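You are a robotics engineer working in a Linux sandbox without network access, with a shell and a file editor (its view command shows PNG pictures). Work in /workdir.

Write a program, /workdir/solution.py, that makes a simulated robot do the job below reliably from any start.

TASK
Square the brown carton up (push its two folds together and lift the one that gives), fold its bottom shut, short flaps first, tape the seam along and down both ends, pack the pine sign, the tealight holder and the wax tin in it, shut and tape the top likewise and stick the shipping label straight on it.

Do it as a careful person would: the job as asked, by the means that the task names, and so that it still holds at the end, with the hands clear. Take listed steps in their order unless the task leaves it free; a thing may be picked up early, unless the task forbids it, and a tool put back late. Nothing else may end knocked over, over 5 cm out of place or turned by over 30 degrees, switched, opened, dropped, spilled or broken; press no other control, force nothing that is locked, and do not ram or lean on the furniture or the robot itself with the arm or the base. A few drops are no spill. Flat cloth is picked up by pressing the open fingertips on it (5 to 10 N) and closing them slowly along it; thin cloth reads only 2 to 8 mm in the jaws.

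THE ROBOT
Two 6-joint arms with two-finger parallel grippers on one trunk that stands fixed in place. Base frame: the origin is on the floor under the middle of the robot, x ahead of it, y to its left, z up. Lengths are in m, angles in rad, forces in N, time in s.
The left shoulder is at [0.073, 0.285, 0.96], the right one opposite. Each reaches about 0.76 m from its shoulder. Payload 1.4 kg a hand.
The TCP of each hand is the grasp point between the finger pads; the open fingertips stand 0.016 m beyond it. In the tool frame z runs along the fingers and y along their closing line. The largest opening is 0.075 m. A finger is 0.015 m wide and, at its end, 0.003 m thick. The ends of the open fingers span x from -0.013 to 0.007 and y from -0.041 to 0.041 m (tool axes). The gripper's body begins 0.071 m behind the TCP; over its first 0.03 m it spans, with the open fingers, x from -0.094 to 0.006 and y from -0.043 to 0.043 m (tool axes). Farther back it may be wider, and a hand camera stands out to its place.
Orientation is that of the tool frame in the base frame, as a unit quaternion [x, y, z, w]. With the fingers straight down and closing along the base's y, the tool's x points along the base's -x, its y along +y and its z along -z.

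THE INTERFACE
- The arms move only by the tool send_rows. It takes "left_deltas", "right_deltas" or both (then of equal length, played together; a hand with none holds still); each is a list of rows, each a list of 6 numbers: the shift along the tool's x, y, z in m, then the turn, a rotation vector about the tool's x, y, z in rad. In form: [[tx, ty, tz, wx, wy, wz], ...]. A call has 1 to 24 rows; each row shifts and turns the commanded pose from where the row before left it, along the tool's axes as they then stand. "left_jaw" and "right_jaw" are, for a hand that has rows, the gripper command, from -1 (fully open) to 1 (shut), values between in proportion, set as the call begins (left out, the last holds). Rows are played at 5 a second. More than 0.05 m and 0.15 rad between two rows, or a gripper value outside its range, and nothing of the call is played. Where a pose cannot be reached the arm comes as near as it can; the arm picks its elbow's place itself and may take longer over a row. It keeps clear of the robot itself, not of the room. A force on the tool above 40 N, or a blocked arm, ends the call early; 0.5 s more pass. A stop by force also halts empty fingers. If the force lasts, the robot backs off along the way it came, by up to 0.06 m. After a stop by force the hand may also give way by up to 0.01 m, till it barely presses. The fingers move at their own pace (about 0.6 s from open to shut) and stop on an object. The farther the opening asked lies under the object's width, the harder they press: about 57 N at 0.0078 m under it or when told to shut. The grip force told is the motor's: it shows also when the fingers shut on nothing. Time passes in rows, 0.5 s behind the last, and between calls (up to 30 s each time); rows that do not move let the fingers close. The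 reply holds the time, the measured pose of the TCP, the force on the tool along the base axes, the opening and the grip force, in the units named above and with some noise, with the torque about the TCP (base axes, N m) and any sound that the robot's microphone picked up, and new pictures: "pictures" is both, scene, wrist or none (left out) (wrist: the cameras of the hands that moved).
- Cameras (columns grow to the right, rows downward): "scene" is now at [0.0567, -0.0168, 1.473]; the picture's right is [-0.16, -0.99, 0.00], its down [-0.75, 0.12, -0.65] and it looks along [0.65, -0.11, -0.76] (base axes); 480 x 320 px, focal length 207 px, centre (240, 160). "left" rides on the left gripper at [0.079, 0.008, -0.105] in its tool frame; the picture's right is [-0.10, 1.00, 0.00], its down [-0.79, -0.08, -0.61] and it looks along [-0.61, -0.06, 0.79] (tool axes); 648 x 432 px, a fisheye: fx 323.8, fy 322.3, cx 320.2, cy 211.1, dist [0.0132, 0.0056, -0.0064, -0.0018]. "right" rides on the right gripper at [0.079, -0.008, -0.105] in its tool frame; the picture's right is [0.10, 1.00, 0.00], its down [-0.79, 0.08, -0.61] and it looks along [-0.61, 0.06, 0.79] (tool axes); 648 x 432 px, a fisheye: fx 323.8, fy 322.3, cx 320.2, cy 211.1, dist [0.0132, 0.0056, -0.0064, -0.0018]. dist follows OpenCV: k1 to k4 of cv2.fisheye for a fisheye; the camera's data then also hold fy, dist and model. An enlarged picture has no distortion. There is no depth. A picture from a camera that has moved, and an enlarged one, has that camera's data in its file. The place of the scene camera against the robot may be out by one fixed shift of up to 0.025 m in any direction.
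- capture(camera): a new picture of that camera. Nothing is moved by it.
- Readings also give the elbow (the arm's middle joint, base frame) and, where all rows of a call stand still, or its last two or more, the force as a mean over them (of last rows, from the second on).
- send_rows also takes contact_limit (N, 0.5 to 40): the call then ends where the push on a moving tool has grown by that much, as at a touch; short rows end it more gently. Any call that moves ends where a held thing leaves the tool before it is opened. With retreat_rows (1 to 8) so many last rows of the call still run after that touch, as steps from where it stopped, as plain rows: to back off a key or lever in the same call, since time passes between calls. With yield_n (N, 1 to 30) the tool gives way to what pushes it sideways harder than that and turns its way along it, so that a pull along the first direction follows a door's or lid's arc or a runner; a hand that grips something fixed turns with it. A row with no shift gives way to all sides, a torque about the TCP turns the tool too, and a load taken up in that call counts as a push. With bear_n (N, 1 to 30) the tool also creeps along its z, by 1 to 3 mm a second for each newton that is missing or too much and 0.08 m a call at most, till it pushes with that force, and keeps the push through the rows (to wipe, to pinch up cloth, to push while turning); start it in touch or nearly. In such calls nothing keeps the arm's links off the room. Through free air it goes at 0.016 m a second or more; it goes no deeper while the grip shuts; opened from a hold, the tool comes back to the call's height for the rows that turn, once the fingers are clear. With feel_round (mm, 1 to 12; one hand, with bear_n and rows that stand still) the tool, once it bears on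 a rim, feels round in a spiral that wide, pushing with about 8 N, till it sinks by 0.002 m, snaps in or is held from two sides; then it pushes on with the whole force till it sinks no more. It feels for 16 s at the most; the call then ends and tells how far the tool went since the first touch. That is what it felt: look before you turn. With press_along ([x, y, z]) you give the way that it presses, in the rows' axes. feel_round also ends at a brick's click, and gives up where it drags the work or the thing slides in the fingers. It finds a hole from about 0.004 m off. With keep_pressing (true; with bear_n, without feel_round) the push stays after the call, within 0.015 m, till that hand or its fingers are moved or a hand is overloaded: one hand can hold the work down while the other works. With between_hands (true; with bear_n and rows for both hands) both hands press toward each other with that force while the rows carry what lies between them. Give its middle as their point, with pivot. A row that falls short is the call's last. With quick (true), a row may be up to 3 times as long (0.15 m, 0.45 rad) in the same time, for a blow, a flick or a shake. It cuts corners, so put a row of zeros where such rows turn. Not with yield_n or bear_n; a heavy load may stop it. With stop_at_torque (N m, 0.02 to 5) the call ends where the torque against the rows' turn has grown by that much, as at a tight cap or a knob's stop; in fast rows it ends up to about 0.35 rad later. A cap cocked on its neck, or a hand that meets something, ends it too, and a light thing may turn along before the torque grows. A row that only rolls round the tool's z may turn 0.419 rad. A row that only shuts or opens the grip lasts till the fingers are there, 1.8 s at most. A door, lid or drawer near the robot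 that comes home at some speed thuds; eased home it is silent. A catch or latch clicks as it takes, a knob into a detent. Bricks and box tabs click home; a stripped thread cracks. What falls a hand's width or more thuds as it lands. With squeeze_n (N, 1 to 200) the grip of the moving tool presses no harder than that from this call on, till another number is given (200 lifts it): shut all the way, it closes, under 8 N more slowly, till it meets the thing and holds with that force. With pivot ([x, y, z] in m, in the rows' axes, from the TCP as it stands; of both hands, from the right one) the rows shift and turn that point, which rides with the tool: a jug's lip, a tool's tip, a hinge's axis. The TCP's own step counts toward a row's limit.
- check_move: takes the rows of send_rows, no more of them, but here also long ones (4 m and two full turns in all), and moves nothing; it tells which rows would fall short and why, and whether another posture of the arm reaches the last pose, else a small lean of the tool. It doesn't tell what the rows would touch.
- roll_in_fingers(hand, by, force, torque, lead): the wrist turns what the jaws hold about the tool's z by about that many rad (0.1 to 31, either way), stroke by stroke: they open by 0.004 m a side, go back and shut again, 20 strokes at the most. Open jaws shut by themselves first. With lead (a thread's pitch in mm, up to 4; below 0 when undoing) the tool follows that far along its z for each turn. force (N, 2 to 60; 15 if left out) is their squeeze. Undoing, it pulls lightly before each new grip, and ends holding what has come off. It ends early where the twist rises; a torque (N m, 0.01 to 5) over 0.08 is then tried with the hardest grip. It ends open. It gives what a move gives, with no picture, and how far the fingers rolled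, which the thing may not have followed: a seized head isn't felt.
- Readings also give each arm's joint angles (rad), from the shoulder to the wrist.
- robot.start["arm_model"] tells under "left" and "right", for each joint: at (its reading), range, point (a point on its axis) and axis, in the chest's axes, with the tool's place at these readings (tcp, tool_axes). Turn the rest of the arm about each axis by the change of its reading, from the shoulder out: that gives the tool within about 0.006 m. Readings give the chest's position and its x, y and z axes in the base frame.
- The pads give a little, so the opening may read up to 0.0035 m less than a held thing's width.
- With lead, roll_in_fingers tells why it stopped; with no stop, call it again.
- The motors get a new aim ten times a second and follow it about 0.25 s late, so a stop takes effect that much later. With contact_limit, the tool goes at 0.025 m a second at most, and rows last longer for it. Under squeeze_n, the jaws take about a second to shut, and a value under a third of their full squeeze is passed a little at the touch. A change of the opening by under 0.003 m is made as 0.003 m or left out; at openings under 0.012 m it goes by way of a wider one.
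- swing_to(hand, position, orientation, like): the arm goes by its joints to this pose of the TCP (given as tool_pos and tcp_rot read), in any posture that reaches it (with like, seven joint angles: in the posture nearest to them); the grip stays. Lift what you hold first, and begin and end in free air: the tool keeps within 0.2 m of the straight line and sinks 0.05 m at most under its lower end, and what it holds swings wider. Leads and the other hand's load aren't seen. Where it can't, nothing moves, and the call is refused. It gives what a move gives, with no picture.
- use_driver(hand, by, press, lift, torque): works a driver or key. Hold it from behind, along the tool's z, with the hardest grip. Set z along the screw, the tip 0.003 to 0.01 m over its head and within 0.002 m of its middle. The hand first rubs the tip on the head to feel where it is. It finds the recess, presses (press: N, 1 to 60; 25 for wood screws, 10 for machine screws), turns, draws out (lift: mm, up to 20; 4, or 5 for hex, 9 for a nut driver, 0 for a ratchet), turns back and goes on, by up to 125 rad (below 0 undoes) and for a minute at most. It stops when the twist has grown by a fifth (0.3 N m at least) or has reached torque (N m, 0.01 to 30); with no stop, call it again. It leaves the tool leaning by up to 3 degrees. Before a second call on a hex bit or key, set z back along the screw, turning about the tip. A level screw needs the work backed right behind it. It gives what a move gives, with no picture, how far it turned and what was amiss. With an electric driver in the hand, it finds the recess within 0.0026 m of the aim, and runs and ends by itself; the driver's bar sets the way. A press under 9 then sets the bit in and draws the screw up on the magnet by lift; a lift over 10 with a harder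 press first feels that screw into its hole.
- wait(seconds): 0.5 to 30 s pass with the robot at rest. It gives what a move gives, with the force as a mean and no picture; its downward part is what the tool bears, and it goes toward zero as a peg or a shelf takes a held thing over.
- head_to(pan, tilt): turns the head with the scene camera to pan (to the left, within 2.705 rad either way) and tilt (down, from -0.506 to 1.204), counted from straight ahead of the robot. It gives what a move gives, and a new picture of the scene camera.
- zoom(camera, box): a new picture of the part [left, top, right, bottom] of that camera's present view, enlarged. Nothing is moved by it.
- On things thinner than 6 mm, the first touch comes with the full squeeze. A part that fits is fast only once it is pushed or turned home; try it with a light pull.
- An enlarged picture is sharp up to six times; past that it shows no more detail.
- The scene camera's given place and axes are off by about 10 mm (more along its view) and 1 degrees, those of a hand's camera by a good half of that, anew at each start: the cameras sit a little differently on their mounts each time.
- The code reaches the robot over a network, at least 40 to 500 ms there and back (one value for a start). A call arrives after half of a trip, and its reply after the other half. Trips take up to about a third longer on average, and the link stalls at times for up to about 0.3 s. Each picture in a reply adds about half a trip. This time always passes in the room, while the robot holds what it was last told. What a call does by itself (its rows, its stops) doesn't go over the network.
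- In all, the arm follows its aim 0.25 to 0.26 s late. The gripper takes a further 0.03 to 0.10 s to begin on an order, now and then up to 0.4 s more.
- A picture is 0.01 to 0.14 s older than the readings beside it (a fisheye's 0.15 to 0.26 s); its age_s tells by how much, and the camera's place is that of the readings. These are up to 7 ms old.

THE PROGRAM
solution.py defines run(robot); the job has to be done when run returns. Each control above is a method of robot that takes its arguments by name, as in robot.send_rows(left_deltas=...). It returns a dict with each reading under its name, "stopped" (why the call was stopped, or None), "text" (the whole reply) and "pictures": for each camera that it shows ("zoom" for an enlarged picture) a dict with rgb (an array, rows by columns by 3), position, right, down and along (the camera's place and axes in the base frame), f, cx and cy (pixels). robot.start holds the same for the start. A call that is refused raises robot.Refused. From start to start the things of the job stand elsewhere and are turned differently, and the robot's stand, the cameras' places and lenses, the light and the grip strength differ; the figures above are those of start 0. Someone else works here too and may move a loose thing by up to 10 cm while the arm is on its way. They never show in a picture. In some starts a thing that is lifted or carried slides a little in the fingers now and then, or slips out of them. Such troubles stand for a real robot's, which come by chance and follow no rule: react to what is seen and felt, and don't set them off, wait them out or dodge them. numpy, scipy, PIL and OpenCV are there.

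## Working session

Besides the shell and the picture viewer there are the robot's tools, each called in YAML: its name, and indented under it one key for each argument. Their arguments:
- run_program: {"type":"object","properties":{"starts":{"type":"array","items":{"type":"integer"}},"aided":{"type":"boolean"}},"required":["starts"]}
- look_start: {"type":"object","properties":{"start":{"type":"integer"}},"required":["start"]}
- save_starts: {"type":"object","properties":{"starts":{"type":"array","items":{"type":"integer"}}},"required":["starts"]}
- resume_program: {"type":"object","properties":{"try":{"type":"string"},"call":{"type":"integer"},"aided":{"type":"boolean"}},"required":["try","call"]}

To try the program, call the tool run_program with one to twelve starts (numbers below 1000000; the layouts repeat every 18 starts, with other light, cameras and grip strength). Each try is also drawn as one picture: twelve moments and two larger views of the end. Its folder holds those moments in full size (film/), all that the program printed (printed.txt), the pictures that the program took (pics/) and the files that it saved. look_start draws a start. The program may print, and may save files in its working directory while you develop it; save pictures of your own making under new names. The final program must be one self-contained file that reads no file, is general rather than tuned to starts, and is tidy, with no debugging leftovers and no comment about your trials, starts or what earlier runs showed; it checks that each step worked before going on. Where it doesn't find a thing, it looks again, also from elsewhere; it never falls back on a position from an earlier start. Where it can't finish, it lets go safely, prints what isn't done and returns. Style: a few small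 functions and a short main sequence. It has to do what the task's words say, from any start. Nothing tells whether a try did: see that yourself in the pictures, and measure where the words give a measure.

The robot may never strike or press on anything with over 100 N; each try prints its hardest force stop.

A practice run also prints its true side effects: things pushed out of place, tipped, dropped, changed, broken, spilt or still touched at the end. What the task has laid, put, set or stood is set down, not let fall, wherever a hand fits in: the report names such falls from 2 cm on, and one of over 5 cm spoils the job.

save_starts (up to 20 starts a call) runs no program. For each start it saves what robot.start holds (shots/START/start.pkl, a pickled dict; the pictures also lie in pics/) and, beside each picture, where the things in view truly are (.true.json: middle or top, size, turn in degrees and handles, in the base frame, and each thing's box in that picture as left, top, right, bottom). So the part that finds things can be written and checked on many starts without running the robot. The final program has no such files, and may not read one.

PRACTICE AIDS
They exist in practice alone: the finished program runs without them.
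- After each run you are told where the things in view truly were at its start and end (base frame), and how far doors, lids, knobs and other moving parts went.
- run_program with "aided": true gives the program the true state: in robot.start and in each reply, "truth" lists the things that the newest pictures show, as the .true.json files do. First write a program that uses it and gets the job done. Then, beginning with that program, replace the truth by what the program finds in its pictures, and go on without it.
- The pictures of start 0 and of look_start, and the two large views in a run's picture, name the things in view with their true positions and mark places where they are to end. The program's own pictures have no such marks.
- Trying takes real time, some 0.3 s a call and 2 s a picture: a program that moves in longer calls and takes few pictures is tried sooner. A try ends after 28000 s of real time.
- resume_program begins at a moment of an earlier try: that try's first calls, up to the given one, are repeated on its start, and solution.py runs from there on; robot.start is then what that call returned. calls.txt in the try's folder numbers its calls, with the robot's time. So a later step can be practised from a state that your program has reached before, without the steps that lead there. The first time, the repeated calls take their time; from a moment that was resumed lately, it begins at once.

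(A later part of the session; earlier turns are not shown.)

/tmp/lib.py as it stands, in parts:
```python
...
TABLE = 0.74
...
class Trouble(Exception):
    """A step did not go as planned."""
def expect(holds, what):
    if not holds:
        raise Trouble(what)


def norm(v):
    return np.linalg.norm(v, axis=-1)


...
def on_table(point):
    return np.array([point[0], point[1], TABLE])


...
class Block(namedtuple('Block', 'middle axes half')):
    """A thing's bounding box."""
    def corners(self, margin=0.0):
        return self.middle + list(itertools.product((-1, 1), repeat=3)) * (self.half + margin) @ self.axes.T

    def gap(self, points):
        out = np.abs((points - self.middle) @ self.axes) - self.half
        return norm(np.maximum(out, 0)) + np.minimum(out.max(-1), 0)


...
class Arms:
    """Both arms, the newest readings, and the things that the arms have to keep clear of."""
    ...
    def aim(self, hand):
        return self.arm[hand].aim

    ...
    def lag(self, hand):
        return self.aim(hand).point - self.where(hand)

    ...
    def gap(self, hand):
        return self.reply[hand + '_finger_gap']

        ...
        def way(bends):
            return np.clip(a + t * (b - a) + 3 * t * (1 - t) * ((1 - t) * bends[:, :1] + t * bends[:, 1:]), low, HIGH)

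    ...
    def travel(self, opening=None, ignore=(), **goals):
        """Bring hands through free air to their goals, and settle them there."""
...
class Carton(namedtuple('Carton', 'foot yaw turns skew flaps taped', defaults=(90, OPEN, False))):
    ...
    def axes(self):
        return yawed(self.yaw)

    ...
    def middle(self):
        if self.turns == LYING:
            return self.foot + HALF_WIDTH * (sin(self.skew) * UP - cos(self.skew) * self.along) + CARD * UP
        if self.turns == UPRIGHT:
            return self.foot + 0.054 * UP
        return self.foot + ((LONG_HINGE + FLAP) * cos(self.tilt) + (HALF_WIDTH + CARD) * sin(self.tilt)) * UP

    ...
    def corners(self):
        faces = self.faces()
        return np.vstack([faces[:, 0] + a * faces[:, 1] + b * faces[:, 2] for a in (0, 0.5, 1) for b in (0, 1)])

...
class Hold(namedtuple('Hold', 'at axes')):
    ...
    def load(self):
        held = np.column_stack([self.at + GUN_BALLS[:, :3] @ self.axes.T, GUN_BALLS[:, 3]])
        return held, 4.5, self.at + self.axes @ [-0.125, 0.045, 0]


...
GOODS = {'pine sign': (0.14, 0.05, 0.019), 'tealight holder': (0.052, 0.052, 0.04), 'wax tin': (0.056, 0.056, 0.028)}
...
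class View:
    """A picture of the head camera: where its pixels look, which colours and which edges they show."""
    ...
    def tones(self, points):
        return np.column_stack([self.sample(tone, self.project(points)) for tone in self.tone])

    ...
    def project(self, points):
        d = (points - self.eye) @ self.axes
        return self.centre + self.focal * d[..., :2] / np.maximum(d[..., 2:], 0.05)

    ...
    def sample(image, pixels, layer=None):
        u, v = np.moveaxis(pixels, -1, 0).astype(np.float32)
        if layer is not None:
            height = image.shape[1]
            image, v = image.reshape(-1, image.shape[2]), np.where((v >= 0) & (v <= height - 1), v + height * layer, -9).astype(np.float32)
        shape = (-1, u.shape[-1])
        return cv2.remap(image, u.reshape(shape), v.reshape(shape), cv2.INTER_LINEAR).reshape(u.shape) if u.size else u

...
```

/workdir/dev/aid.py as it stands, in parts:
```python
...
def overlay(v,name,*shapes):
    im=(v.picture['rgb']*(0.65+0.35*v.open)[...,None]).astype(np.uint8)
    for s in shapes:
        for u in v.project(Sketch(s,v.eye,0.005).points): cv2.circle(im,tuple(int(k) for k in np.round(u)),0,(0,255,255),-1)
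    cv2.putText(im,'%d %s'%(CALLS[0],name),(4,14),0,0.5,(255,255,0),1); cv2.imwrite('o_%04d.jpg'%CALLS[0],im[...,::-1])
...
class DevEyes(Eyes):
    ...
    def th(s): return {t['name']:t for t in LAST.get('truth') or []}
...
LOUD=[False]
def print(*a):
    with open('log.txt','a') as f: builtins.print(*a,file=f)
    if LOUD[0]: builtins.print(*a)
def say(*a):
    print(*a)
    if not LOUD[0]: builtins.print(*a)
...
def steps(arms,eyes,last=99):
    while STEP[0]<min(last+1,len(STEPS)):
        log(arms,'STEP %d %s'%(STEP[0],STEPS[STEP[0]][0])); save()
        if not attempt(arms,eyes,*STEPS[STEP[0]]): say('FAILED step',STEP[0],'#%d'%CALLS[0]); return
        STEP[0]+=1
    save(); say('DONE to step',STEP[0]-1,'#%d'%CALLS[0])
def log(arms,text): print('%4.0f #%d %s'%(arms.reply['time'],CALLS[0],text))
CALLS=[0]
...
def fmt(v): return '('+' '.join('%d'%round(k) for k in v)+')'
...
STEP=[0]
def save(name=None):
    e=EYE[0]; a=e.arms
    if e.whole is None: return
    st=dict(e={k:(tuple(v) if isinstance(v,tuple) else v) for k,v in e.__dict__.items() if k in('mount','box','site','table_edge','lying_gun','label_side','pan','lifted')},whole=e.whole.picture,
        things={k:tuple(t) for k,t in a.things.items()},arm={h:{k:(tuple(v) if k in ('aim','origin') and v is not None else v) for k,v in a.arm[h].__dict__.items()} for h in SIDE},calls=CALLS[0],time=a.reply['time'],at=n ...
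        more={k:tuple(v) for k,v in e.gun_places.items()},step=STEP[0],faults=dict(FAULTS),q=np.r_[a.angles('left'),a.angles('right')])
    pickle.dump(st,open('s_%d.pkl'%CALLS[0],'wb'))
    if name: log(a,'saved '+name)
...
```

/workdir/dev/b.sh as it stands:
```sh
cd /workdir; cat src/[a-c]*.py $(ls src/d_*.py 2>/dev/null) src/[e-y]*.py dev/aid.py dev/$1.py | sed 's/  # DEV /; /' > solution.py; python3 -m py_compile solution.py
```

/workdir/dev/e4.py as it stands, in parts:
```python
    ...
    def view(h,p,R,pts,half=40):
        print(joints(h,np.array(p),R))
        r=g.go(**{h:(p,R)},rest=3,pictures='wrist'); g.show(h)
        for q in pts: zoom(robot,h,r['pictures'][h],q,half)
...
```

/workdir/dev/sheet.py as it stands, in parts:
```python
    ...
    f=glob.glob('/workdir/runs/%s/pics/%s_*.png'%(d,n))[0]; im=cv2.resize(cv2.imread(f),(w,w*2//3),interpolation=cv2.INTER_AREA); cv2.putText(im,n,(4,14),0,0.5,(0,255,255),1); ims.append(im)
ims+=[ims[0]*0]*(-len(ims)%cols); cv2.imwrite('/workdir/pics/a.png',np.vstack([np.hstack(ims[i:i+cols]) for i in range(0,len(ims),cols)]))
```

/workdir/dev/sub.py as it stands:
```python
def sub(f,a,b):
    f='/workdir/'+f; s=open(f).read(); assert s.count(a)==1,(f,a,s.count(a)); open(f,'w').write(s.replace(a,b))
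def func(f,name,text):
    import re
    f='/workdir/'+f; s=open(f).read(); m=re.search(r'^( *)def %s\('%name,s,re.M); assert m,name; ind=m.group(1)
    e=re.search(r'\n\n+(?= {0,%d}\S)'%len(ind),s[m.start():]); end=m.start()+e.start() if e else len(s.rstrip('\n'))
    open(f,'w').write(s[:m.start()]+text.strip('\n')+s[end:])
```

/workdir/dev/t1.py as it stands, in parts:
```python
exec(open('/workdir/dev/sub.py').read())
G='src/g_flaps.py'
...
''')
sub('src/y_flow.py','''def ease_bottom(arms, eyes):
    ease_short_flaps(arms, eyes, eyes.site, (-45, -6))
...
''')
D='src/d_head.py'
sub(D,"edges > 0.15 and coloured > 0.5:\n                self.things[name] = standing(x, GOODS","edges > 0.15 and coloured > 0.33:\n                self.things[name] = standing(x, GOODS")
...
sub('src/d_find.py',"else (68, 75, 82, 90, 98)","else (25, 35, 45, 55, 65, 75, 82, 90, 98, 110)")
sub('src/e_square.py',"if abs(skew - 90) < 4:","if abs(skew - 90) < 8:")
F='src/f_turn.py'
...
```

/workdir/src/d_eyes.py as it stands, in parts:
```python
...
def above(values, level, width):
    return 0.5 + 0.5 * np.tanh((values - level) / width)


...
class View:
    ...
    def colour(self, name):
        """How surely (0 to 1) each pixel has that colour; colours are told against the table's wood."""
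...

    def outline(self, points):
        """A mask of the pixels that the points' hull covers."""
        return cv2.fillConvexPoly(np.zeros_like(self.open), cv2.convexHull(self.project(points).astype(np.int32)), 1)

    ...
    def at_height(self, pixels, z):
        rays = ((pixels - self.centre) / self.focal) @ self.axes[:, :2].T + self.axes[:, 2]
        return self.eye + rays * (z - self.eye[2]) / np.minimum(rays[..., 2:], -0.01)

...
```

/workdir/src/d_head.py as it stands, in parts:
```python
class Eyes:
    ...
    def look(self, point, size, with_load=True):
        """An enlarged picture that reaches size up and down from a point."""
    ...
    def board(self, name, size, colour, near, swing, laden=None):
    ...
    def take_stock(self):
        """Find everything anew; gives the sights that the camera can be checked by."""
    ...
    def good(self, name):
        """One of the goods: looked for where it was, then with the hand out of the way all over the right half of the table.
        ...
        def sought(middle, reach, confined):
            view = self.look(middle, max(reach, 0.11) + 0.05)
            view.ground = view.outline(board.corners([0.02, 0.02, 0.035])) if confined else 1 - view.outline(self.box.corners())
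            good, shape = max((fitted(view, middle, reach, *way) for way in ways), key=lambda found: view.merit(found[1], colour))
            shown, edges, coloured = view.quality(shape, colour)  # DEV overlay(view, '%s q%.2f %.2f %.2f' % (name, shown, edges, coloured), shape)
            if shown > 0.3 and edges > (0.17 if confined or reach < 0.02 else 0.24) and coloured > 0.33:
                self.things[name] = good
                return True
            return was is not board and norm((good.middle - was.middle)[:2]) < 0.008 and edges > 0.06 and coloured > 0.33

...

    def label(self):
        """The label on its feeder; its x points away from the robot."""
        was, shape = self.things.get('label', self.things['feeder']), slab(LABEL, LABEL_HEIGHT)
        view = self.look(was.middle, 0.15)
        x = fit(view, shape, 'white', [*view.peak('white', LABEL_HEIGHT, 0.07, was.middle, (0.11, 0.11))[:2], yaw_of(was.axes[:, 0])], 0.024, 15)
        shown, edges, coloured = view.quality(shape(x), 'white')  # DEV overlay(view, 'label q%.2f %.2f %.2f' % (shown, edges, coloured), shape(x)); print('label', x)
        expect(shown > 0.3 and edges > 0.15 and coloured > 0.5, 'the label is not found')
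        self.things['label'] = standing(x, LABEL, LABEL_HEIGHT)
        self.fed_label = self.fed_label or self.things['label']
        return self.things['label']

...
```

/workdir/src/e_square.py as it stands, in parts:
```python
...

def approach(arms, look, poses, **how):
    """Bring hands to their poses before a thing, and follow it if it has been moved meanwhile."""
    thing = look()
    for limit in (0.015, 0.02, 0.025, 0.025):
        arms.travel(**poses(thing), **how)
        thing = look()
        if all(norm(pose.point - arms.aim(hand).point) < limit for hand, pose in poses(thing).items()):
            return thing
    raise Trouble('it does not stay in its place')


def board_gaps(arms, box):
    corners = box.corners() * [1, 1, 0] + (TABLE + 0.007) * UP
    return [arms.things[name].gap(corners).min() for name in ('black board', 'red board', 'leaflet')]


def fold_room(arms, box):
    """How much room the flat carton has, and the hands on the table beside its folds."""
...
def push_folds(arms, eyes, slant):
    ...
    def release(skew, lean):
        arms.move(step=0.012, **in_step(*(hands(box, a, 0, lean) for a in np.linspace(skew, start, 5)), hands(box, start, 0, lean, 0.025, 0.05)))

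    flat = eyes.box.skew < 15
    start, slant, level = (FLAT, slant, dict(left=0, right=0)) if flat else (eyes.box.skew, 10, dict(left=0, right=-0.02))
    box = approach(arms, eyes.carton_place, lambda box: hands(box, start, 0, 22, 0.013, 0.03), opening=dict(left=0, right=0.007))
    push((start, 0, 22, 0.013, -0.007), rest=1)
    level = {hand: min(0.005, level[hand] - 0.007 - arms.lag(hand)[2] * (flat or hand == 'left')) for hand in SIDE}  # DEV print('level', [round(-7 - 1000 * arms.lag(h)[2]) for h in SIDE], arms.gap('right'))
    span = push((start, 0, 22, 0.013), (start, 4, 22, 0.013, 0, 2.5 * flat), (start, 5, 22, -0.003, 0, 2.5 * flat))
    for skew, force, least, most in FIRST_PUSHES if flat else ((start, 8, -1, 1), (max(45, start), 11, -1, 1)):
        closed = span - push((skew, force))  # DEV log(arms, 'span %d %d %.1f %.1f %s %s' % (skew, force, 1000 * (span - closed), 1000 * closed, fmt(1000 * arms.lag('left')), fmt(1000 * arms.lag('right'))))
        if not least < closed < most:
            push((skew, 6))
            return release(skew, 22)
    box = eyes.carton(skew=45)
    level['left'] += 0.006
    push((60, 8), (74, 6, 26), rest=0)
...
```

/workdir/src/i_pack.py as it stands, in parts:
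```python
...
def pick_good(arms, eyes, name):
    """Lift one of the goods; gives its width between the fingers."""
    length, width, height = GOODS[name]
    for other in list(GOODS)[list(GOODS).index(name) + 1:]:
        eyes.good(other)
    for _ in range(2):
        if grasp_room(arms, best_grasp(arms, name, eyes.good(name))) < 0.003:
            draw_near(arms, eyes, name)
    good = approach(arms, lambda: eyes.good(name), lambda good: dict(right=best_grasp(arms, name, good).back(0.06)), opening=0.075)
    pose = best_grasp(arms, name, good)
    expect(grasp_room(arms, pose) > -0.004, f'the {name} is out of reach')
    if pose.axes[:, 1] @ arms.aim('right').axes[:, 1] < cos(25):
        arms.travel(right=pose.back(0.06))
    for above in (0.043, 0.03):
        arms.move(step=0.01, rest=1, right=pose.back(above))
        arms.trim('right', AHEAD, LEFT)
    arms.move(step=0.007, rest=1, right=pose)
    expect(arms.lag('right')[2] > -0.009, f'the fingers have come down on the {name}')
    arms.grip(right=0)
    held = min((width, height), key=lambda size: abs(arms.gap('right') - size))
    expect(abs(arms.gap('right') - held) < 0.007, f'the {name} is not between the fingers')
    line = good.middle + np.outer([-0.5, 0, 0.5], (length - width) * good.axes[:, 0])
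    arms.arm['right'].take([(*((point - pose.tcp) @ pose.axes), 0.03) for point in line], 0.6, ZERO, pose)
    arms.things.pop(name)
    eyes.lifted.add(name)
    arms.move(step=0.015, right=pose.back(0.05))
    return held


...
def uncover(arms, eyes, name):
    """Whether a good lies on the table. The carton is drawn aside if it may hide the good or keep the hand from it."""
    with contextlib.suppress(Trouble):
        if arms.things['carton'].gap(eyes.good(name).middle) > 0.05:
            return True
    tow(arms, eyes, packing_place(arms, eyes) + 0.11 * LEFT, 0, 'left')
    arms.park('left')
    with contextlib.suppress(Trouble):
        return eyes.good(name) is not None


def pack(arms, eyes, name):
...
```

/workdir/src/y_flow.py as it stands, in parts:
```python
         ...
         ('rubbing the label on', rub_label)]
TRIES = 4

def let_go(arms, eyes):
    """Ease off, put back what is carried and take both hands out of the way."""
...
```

```bash
cd /workdir && grep -n "COLOUR_AND_SWING =\|^GOODS\|RED_BOARD =" -A1 src/*.py | cut -c1-200; ls dev | tr '\n' ' '; cat > dev/pine.py <<'E'
import sys,glob,pickle
src=''.join(open(f).read()+'\n' for f in sorted(glob.glob('/workdir/src/[a-y]*.py'))); exec(src)
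np.set_printoptions(precision=2,suppress=True,linewidth=160)
def recs(d):
    f=open(d+'/data.pkl','rb'); whole=None
    while True:
        try: r=pickle.load(f)
        except EOFError: return
        if r['whole'] is not None: whole=r['whole']
        r['whole']=whole; yield r
def view_of(r):
    pic=dict(r['pic']); pic['rgb']=cv2.imdecode(pic['rgb'],1); w=View(r['whole'],r['mount'])
    return View(pic,r['mount'],w,r['hidden'])
if __name__=='__main__':
  for run in sys.argv[1:]:
    for d in sorted(glob.glob('/workdir/runs/%s_start*'%run)):
        n=0
        for r in recs(d):
            t={t['name']:t for t in r['truth'] or []}.get('pine sign')
            if r['tag']!='sought' or not t or 'pine sign' not in r['things']: continue
            v=view_of(r); b=Block(*r['things']['pine sign'])
            g=np.array(list(itertools.product(np.linspace(-.85,.85,15),np.linspace(-.7,.7,7),[1])))*b.half@b.axes.T+b.middle
            ok=v.sample(v.open,v.project(g))>0.9
            if ok.mean()<0.5 or norm(b.middle[:2]-t['centre'][:2])>0.012: continue
            T=v.tones(g[ok])-v.wood
            tab=np.array(list(itertools.product(np.arange(0.36,0.66,0.004),np.arange(-0.7,-0.1,0.004),[TABLE]))); tab=tab[(v.sample(v.open,v.project(tab))>0.9)&(Block(*r['things']['red board']).gap(tab)>0.04)&(Block(*r['things']['carton']).gap(tab)>0.08)]
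            W=v.tones(tab)-v.wood if len(tab)>20 else np.zeros((1,3))
            print(d[-8:],r['call'],'light',np.percentile(T[:,0],[10,30,50]),'red',np.median(T[:,1]).round(2),'yel',np.median(T[:,2]).round(2),'table light',np.percentile(W[:,0],[50,90,98]),'y-1.5r',np.median(T[:,2]-1.5*T[:,1]).round(2)); n+=1
            if n>=2: break
E
python3 dev/pine.py 243 240 2>&1 | tail -50
```

```text
src/c_things.py:114:GOODS = {'pine sign': (0.14, 0.05, 0.019), 'tealight holder': (0.052, 0.052, 0.04), 'wax tin': (0.056, 0.056, 0.028)}
src/c_things.py-115-LABEL = (0.114, 0.076, 0.0002)
--
src/d_find.py:3:BLACK_BOARD, RED_BOARD = (0.33, 0.28, 0.015), (0.2, 0.26, 0.015)
src/d_find.py-4-LABEL_HEIGHT = BOARD + 0.075
--
src/d_find.py:6:COLOUR_AND_SWING = {'pine sign': ('wood', 90), 'tealight holder': ('walnut', 45), 'wax tin': ('green', 0)}
src/d_find.py-7-# For each flap: the angles that it may have, and how much a degree off the expected one counts against a fit.
aid.py b.sh cal1.py cal2.py cal3.py cal4.py col.py cr.py e1.py e10.py e11.py e12.py e13.py e14.py e15.py e16.py e17.py e18.py e19.py e2.py e20.py e21.py e22.py e23.py e24.py e25.py e26.py e27.py e28.py e29.py e3.py e30.py e31.py e4.py e5.py e6.py e7.py e8.py e9.py f1.py f2.py f3.py f4.py final.sh fitj.py kin.py l.sh l1.py last.py last.sh lay.py lay0.pkl lay1.pkl lay10.pkl lay11.pkl lay12.pkl lay13.pkl lay14.pkl lay15.pkl lay16.pkl lay17.pkl lay2.pkl lay3.pkl lay4.pkl lay5.pkl lay6.pkl lay7.pkl lay8.pkl lay9.pkl lib0.py lib1.py lib2.py lib3.py lo.py m1.py m2.py m3.py m4.py mk.sh mont.py mounts.pkl o.py off.py oo.py ortho.py p.sh p1.py p2.py r1.py s1.py s2.py s3.py s5.py sheet.py spans.py ss.py st.py sub.py t1.py t2.py t3.py tp.py v1.py v2.py v3.py v4.py vis.py vt.py wp.py start353 101 light [0.18 0.27 0.31] red -0.02 yel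 0.02 table light [-0.05  0.1   0.43] y-1.5r 0.05
start353 102 light [0.18 0.27 0.32] red -0.02 yel 0.01 table light [-0.05  0.1   0.43] y-1.5r 0.05
start355 103 light [0.03 0.11 0.2 ] red -0.03 yel 0.01 table light [-0.16 -0.    0.07] y-1.5r 0.05
start355 104 light [0.03 0.11 0.19] red -0.03 yel 0.01 table light [-0.16 -0.    0.07] y-1.5r 0.05
start356 104 light [0.26 0.32 0.46] red -0.04 yel 0.01 table light [0.06 0.2  0.26] y-1.5r 0.08
start356 105 light [0.26 0.32 0.45] red -0.04 yel 0.01 table light [0.07 0.2  0.25] y-1.5r 0.08
start357 107 light [0.24 0.32 0.41] red -0.05 yel 0.01 table light [-0.01  0.58  0.61] y-1.5r 0.08
start357 108 light [0.25 0.32 0.41] red -0.05 yel 0.01 table light [-0.02  0.58  0.61] y-1.5r 0.09
start358 106 light [0.27 0.41 0.46] red -0.05 yel 0.01 table light [-0.02  0.65  0.67] y-1.5r 0.09
start358 107 light [0.27 0.42 0.45] red -0.04 yel 0.01 table light [-0.02  0.66  0.67] y-1.5r 0.08
start360 105 light [0.01 0.12 0.18] red -0.03 yel 0.02 table light [-0.17 -0.07  0.31] y-1.5r 0.06
start360 106 light [0.01 0.12 0.18] red -0.03 yel 0.02 table light [-0.17 -0.07  0.31] y-1.5r 0.06
start361 102 light [0.09 0.16 0.22] red -0.02 yel 0.03 table light [-0.1   0.11  0.44] y-1.5r 0.07
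start361 103 light [0.11 0.17 0.23] red -0.02 yel 0.03 table light [-0.1   0.11  0.44] y-1.5r 0.06
start363 102 light [0.19 0.3  0.33] red -0.03 yel 0.01 table light [-0.11  0.05  0.46] y-1.5r 0.05
start363 103 light [0.19 0.3  0.32] red -0.03 yel 0.01 table light [-0.11  0.05  0.46] y-1.5r 0.06
start365 104 light [0.15 0.3  0.34] red -0.02 yel 0.02 table light [-0.11  0.04  0.48] y-1.5r 0.06
start365 105 light [0.15 0.31 0.34] red -0.02 yel 0.01 table light [-0.11  0.04  0.48] y-1.5r 0.05
start366 102 light [-0.02  0.07  0.13] red -0.03 yel 0.01 table light [-0.22 -0.13 -0.08] y-1.5r 0.06
start366 103 light [-0.03  0.07  0.12] red -0.03 yel 0.01 table light [-0.23 -0.13 -0.08] y-1.5r 0.05
start368 104 light [0.29 0.36 0.42] red -0.04 yel 0.02 table light [-0.08  0.51  0.56] y-1.5r 0.07
start368 105 light [0.29 0.36 0.42] red -0.04 yel 0.02 table light [-0.08  0.51  0.56] y-1.5r 0.07
start369 105 light [0.21 0.27 0.33] red -0.03 yel 0.02 table light [-0.12  0.25  0.44] y-1.5r 0.06
start369 106 light [0.21 0.27 0.33] red -0.03 yel 0.02 table light [-0.12  0.25  0.44] y-1.5r 0.06
start336 105 light [0.09 0.22 0.25] red -0.02 yel 0.01 table light [-0.18 -0.07  0.38] y-1.5r 0.05
start336 106 light [0.07 0.22 0.25] red -0.02 yel 0.01 table light [-0.18 -0.07  0.38] y-1.5r 0.05
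start337 104 light [0.04 0.09 0.16] red -0.02 yel 0.01 table light [-0.19 -0.02  0.04] y-1.5r 0.05
start337 105 light [0.03 0.1  0.16] red -0.02 yel 0.01 table light [-0.19 -0.02  0.04] y-1.5r 0.05
start338 104 light [0.21 0.28 0.42] red -0.04 yel 0.01 table light [0.02 0.16 0.2 ] y-1.5r 0.08
start338 105 light [0.21 0.28 0.41] red -0.04 yel 0.01 table light [0.02 0.16 0.2 ] y-1.5r 0.08
start339 105 light [0.3  0.38 0.42] red -0.05 yel 0.02 table light [0.01 0.56 0.59] y-1.5r 0.09
start339 106 light [0.3  0.38 0.42] red -0.05 yel 0.02 table light [0.   0.56 0.59] y-1.5r 0.09
start340 105 light [0.27 0.41 0.45] red -0.04 yel 0.01 table light [-0.03  0.64  0.66] y-1.5r 0.08
start340 106 light [0.27 0.41 0.45] red -0.04 yel 0.01 table light [-0.03  0.64  0.66] y-1.5r 0.08
start341 105 light [0.21 0.3  0.36] red -0.04 yel 0.02 table light [-0.06  0.41  0.53] y-1.5r 0.08
start341 106 light [0.21 0.3  0.36] red -0.03 yel 0.02 table light [-0.06  0.41  0.53] y-1.5r 0.08
start342 105 light [-0.01  0.09  0.16] red -0.02 yel 0.04 table light [-0.19 -0.07  0.29] y-1.5r 0.07
start342 106 light [-0.    0.1   0.16] red -0.02 yel 0.03 table light [-0.19 -0.07  0.29] y-1.5r 0.07
start344 102 light [-0.04  0.15  0.19] red -0.01 yel 0.04 table light [-0.16 -0.06 -0.02] y-1.5r 0.06
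start344 103 light [-0.05  0.15  0.19] red -0.02 yel 0.04 table light [-0.16 -0.06 -0.01] y-1.5r 0.07
start346 103 light [-0.07  0.06  0.14] red -0.02 yel -0.01 table light [-0.32 -0.18 -0.14] y-1.5r 0.02
start346 104 light [-0.07  0.06  0.14] red -0.02 yel -0.01 table light [-0.32 -0.17 -0.14] y-1.5r 0.02
start348 106 light [-0.02  0.05  0.11] red -0.03 yel 0.01 table light [-0.23 -0.15 -0.1 ] y-1.5r 0.06
start348 107 light [-0.02  0.05  0.11] red -0.03 yel 0.01 table light [-0.23 -0.15 -0.1 ] y-1.5r 0.06
start349 102 light [0.01 0.09 0.16] red -0.02 yel 0.02 table light [-0.22 -0.08  0.18] y-1.5r 0.06
start349 103 light [0.01 0.09 0.16] red -0.02 yel 0.02 table light [-0.22 -0.08  0.18] y-1.5r 0.06
start352 100 light [0.16 0.34 0.39] red -0.03 yel 0.04 table light [-0.01  0.13  0.19] y-1.5r 0.08
start352 101 light [0.17 0.33 0.38] red -0.03 yel 0.04 table light [-0.01  0.13  0.19] y-1.5r 0.08
```

```bash
cd /workdir && grep -n "def tow" -A32 src/*.py | cut -d- -f3- | cut -c1-200; grep -n "def block" -A12 src/c_things.py | head -50; grep -n "def corners" -A6 src/c_things.py; grep -l "held thing left" runs/2[0-4]*/log.txt | while read f; do grep -H "^#.* T .*\(pack\)" $f | cut -c1-150; done | head -30
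```

```text
src/g_flaps.py:99:def tow(arms, eyes, foot, yaw, hand='right'):
    """Pinch the standing carton's far flap and slide the carton by it to a place."""
    def pinch(box, force=ZERO, lift=0.0):
        point = on_flap(box, FAR, angle, 0.058 + lift, -0.002)[0] + 0.045 * SIDE[hand] * box.along
        return {hand: Pose(point, turn(box.along, -angle) @ leaning(hand, box, tilt, 90), force, ZERO)}

    arms.park(*(name for name, arm in arms.arm.items() if arm.origin is None))
    angle, tilt = eyes.carton().flaps[FAR], np.interp(max(eyes.box.foot[0], foot[0]), [0.37, 0.45], [42, 28])
    held = box = approach(arms, eyes.carton_place, lambda box: pinch(box, lift=0.045), opening=0.05)
    arms.reach(**pinch(box))
    arms.grip(**{hand: 0})
    expect(0.0005 < arms.gap(hand) < 0.008, 'the far flap is not between the fingers')
    for _ in range(3):
        held = held._replace(foot=held.foot + foot - box.foot, yaw=held.yaw + yaw - box.yaw)
        arms.move(step=0.012, rest=1, **pinch(held, -2 * UP))
        box = eyes.carton(stiff=True, foot=foot, yaw=yaw)
        if norm(box.foot - foot) < 0.01 and abs(box.yaw - yaw) < 3:
            break
    arms.move(rest=3, opening=0.03, **pinch(held))
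    arms.move(step=0.015, **pinch(held, lift=0.055))


def creasing(box, flap, done=0.0, share=0.0, out=0.0, height=0.0):
    """One hand on a long flap that is folded by the fraction done. The other props the light carton against it:
    the right one by the springy far flap, the left one at the near wall."""
    def finger(hand, point, toward, force):
        return Pose(point + height * UP, leaning(hand, box, 42, toward), force, np.array([0, 0, 0.016]))

    def bending(hand, flap, bend):
        angle = box.flaps[flap] + bend
        point, _, normal = on_flap(box, flap, angle, np.interp(angle, [0, 45], [0.06, 0.054]), out + 0.004 * cos(angle) ** 2)
        return finger(hand, point, 45 + angle / 4 if hand == 'left' else 88, -share * min(bend / 5, 7) * normal)

70:    def block(self):
71-        corners = self.corners() @ self.axes
72-        return Block(self.axes @ (corners.max(0) + corners.min(0)) / 2, self.axes, np.ptp(corners, axis=0) / 2)
73-
74-
75-ROLLER = 0.012
76-ROLL = np.array([-0.109, 0.059, 0])
77-GUN_BALLS = [(x, 0.0335, 0, 0.016) for x in np.linspace(-0.165, -0.282, 5)] + [(-0.025, 0.018, 0, 0.026), (-0.06, 0.03, 0, 0.028)]
78-GUN_BALLS = np.array(GUN_BALLS + [(*(ROLL + 0.028 * yawed(a)[0]), 0.03) for a in range(0, 360, 60)])
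79-
80-
81-class Gun(namedtuple('Gun', 'roller axes')):
82-    """The tape gun. Its x runs from the handle to the roller, its y toward the roll's side."""
--
88:    def block(self):
89-        return Block(self.roller + self.axes @ [-0.1415, 0.0505, 0], self.axes, np.array([0.154, 0.063, 0.029]))
90-
91-
92-class Hold(namedtuple('Hold', 'at axes')):
93-    """The gun's roller and axes in the tool's axes."""
94-
95-    def pose(self, gun, force=ZERO):
96-        return Pose(gun.roller, gun.axes @ self.axes.T, force, self.at)
97-
98-    def gun(self, tcp, axes):
99-        return Gun(tcp + axes @ self.at, axes @ self.axes)
100-
66:    def corners(self):
67-        faces = self.faces()
68-        return np.vstack([faces[:, 0] + a * faces[:, 1] + b * faces[:, 2] for a in (0, 0.5, 1) for b in (0, 1)])
69-
70-    def block(self):
71-        corners = self.corners() @ self.axes
72-        return Block(self.axes @ (corners.max(0) + corners.min(0)) / 2, self.axes, np.ptp(corners, axis=0) / 2)
runs/200_start115/log.txt:#438 T pack>pick_good>play>play: the arm was stopped: stopped in row 4 (right hand): the held thing left the tool; the comma
runs/200_start122/log.txt:#375 T pack>pick_good>play>play: the arm was stopped: stopped in row 4 (right hand): the held thing left the tool; the comma
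runs/204_start130/log.txt:#380 T pack>pick_good>play>play: the arm was stopped: stopped in row 4 (right hand): the held thing left the tool; the comma
runs/204_start138/log.txt:#412 T pack>stow_good>approach>travel>play>play: the arm was stopped: stopped in row 7 (right hand): the held thing left the
runs/211_start218/log.txt:#430 T pack>stow_good>approach>travel>play>play: the arm was stopped: stopped in row 1 (right hand): the held thing left the
runs/217_start310/log.txt:#480 T pack>stow_good>approach>travel>play>play: the arm was stopped: stopped in row 16 (right hand): the held thing left th
runs/217_start310/log.txt:#502 T pack>pick_good>good: the pine sign is not found
runs/217_start310/log.txt:#523 T pack>pick_good>good: the pine sign is not found
runs/218_start310/log.txt:#569 T pack>pick_good>play>play: the arm was stopped: out of reach
runs/218_start310/log.txt:#595 T pack>stow_good>approach>travel>play>play: the arm was stopped: stopped in row 6 (right hand): the held thing left the
runs/240_start338/log.txt:#395 T pack>pick_good>play>play: the arm was stopped: stopped in row 4 (right hand): the held thing left the tool; the comma
runs/240_start338/log.txt:#421 T pack>stow_good>approach>travel>play>play: the arm was stopped: stopped in row 1 (right hand): the held thing left the
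runs/240_start349/log.txt:#378 T pack>pick_good>play>play: the arm was stopped: stopped in row 4 (right hand): the held thing left the tool; the comma
```

```bash
cd /workdir && python3 - <<'E'
exec(open('/workdir/dev/sub.py').read())
sub('src/d_eyes.py','''    def outline(self, points):''','''    def lighter(self):
        """A mask of what is lighter than the table's wood in this picture."""
        light = cv2.GaussianBlur(self.tone[0], (0, 0), 2)
        wood = light[self.colour('wood') * self.open > 0.5]
        return above(light, np.percentile(wood, 30) + 0.2, 0.06) if wood.size else 1

    def outline(self, points):''')
sub('src/d_head.py','''            view.ground = view.outline(board.corners([0.02, 0.02, 0.035])) if confined else 1 - view.outline(self.box.corners())
''','''            ground = view.outline(board.corners([0.02, 0.02, 0.035])) if confined else 1 - view.outline(self.box.corners())
            view.ground = ground * (view.lighter() if colour == 'wood' and name in self.lifted else 1)
''')
sub('src/e_square.py',"(start, 5, 22, -0.003, 0, 2.5 * flat))","(start, 5, 22, -0.003, 0, 2.5 * flat), step=0.003)")
E
cat > dev/pine2.py <<'E'
exec(open('/workdir/dev/pine.py').read().split("if __name__")[0])
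import json
d='/workdir/runs/246_start2007/pics/'
def pic(n):
    f=glob.glob(d+n+'_*.png')[0]; j=json.load(open(f[:-3]+'json')); p={k:np.array(v) if isinstance(v,list) else v for k,v in j.items()}; p['rgb']=cv2.imread(f)[...,::-1].copy(); return p
print(pic('439').keys())
w=View(pic('439')); ims=[]
for n in '444 447 453 472 486 533'.split():
    v=View(pic(n),np.zeros(6),w); m=v.lighter()*v.colour('wood'); ims.append(np.vstack([v.picture['rgb'][...,::-1],np.repeat((255*m).astype(np.uint8)[...,None],3,2)]))
cv2.imwrite('/workdir/pics/a.png',cv2.resize(np.hstack(ims),None,fx=0.65,fy=0.65))
E
python3 dev/pine2.py
```

```text
dict_keys(['position', 'right', 'down', 'along', 'f', 'cx', 'cy', 'age_s', 'rgb'])
```

View /workdir/pics/a.png

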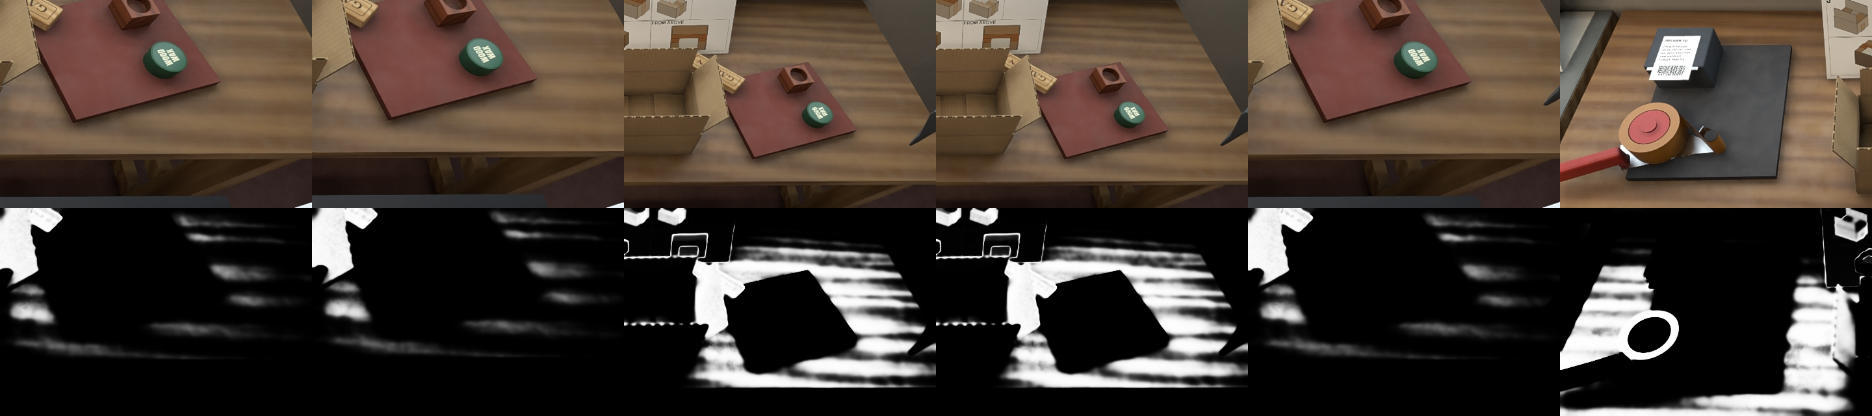

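```bash
cd /workdir && python3 - <<'E'
exec(open('/workdir/dev/sub.py').read())
func('src/d_eyes.py','lighter','''
    def lighter(self, near):
        """A mask of what is lighter than the table's wood near a point."""
        light = cv2.GaussianBlur(self.tone[0], (0, 0), 2)
        pixels = self.project(on_table(near) + list(itertools.product(np.linspace(-0.08, 0.16, 25), np.linspace(-0.22, 0.22, 45), [0])))
        wood = self.sample(light, pixels)[self.sample(self.colour('wood') * self.open, pixels) > 0.5]
        return above(light, np.median(wood) + 0.17, 0.05) if wood.size else 1
''')
sub('src/d_head.py','view.lighter()','view.lighter(middle)')
sub('dev/pine2.py','v.lighter()','v.lighter(v.at_height(v.centre*0+[240,160],TABLE))')
sub('dev/pine2.py',"'444 447 453 472 486 533'","'434 445 447 453 460 486'")
E
python3 dev/pine2.py
```

```text
dict_keys(['position', 'right', 'down', 'along', 'f', 'cx', 'cy', 'age_s', 'rgb'])
```

View /workdir/pics/a.png

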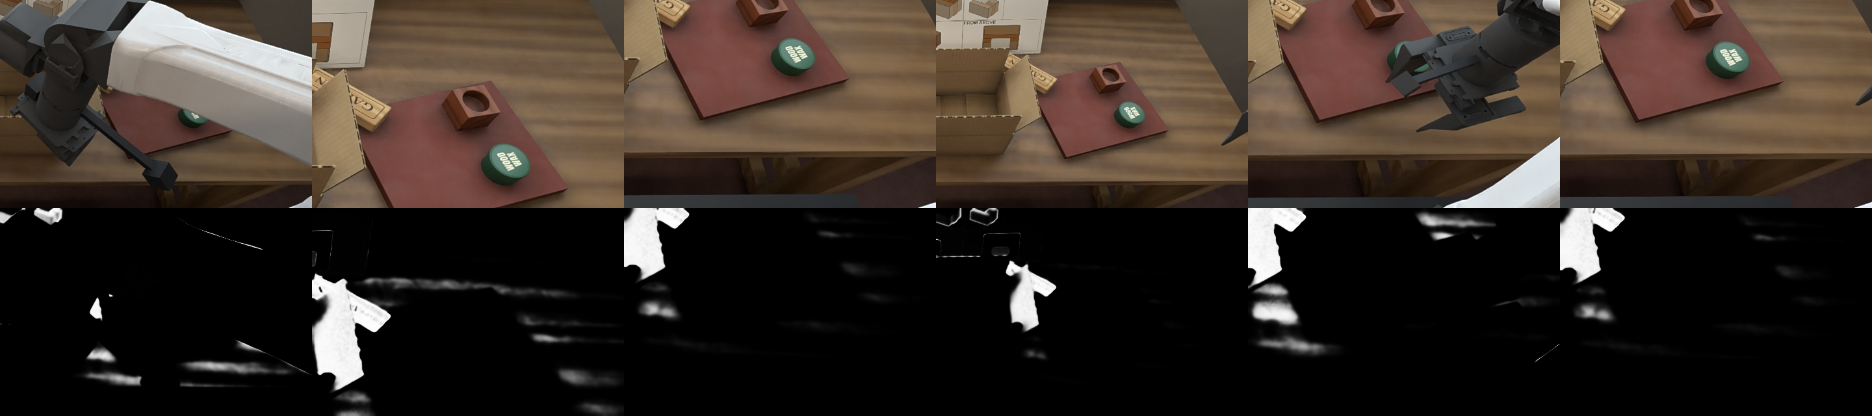

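```bash
cd /workdir && python3 - <<'E'
exec(open('/workdir/dev/sub.py').read())
sub('src/d_head.py','''            ground = view.outline(board.corners([0.02, 0.02, 0.035])) if confined else 1 - view.outline(self.box.corners())
            view.ground = ground * (view.lighter(middle) if colour == 'wood' and name in self.lifted else 1)
''','''            beside_carton = 1 - view.outline(self.box.corners())
            if colour == 'wood' and name in self.lifted:
                view.ground = view.lighter(middle) * beside_carton
            view.ground = view.ground * (view.outline(board.corners([0.02, 0.02, 0.035])) if confined else beside_carton)
''')
sub('src/d_head.py','''    def label(self):''','''    def behind_carton(self, thing):
        return self.whole.sample(self.whole.outline(self.box.corners()), self.whole.project(thing.corners())).mean() > 0.2

    def label(self):''')
func('src/e_square.py','approach','''
def approach(arms, look, poses, **how):
    """Bring hands to their poses before a thing, and follow it if it has been moved meanwhile. A look may send them out of the way."""
    def near(a, b):
        return all(norm(a[hand].point - b[hand].point) < limit for hand in a)

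    thing = look()
    for limit in (0.015, 0.02, 0.025, 0.025):
        goals = poses(thing)
        arms.travel(**goals, **how)
        thing = look()
        if near(goals, poses(thing)):
            if not near(goals, {hand: arms.aim(hand) for hand in goals}):
                arms.travel(**poses(thing), **how)
            return thing
    raise Trouble('it does not stay in its place')
''')
sub('src/i_pack.py','''        if arms.things['carton'].gap(eyes.good(name).middle) > 0.05:
            return True
''','''        good = eyes.good(name)
        if arms.things['carton'].gap(good.middle) > 0.05 and not eyes.behind_carton(good):
            return True
''')
sub('src/i_pack.py',"    expect(arms.lag('right')[2] > -0.009, f'the fingers","    expect(arms.lag('right')[2] > (-0.013 if name in eyes.lifted else -0.009), f'the fingers")
sub('src/y_flow.py','TRIES = 4','TRIES = 5')
E
grep -n "class Block" -A16 src/*.py | cut -d- -f3- | cut -c1-160
cat > dev/m4.py <<'E'
TRACE=set(); SHOW='zoom'; TRIES=3
DROP=[None]; _pl=Arms.play
def play(s,aims,jaws):
    if DROP[0] is None or s.arm['right'].origin is None or 'right' not in aims[0]: return _pl(s,aims,jaws)
    if DROP[0]>=len(aims): DROP[0]-=len(aims); return _pl(s,aims,jaws)
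    n=DROP[0]; DROP[0]=None
    if n: _pl(s,aims[:n],jaws)
    _pl(s,(aims[n:]+aims[-1:]*3)[:3],{'right':0.075}); _pl(s,[{'right':s.aim('right')}]*4,{'right':0})
    raise Trouble('dropped')
Arms.play=play
def where(eyes,name):
    eyes.look(eyes.box.middle+np.array([0,-0.2,0]),0.3); t=eyes.th().get(name)
    return '%s tilt %s'%(fmt(1000*(np.array(t['centre'])-eyes.box.foot)),t['tilt']) if t else 'unseen'
def drops(arms,eyes,names,many=3):
    rng=np.random.default_rng(int(1e4*abs(arms.reply['right_force'][0]))+CALLS[0])
    for name in names:
        left,count,line=many,0,name[:4]+':'
        while count<4:
            n=DROP[0]=int(rng.integers(2,17)) if left else None; eyes.retries=count
            try:
                if count: let_go(arms,eyes); eyes.take_stock(); log(arms,'> again '+name+' '+where(eyes,name)); save(); line+=' #%d'%CALLS[0]
                pack(arms,eyes,name); line+=' packed '+where(eyes,name); break
            except Exception as t:
                if 'dropped' in str(t): left-=1; count=1; line+=' D%d'%n
                else: count+=1; line+=' [%s]'%str(t)[:34]; DROP[0]=None; LOUD0=LOUD[0]; import traceback; print(traceback.format_exc()[-500:]); overlay(eyes.look(eyes.box.middle+np.array([0,-0.2,0]),0.25),'trouble')
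        DROP[0]=None; say(line+(' FAILED' if count>=4 else ''))
        if count>=4: let_go(arms,eyes); eyes.take_stock()
def main(arms,eyes):
    steps(arms,eyes,8)
    if STEP[0]==9: drops(arms,eyes,GOODS)
E
sh dev/b.sh m4
```

```text
src/a_geometry.py:94:class Block(namedtuple('Block', 'middle axes half')):
    """A thing's bounding box."""

    def corners(self, margin=0.0):
        return self.middle + list(itertools.product((-1, 1), repeat=3)) * (self.half + margin) @ self.axes.T

    def gap(self, points):
        out = np.abs((points - self.middle) @ self.axes) - self.half
        return norm(np.maximum(out, 0)) + np.minimum(out.max(-1), 0)
```

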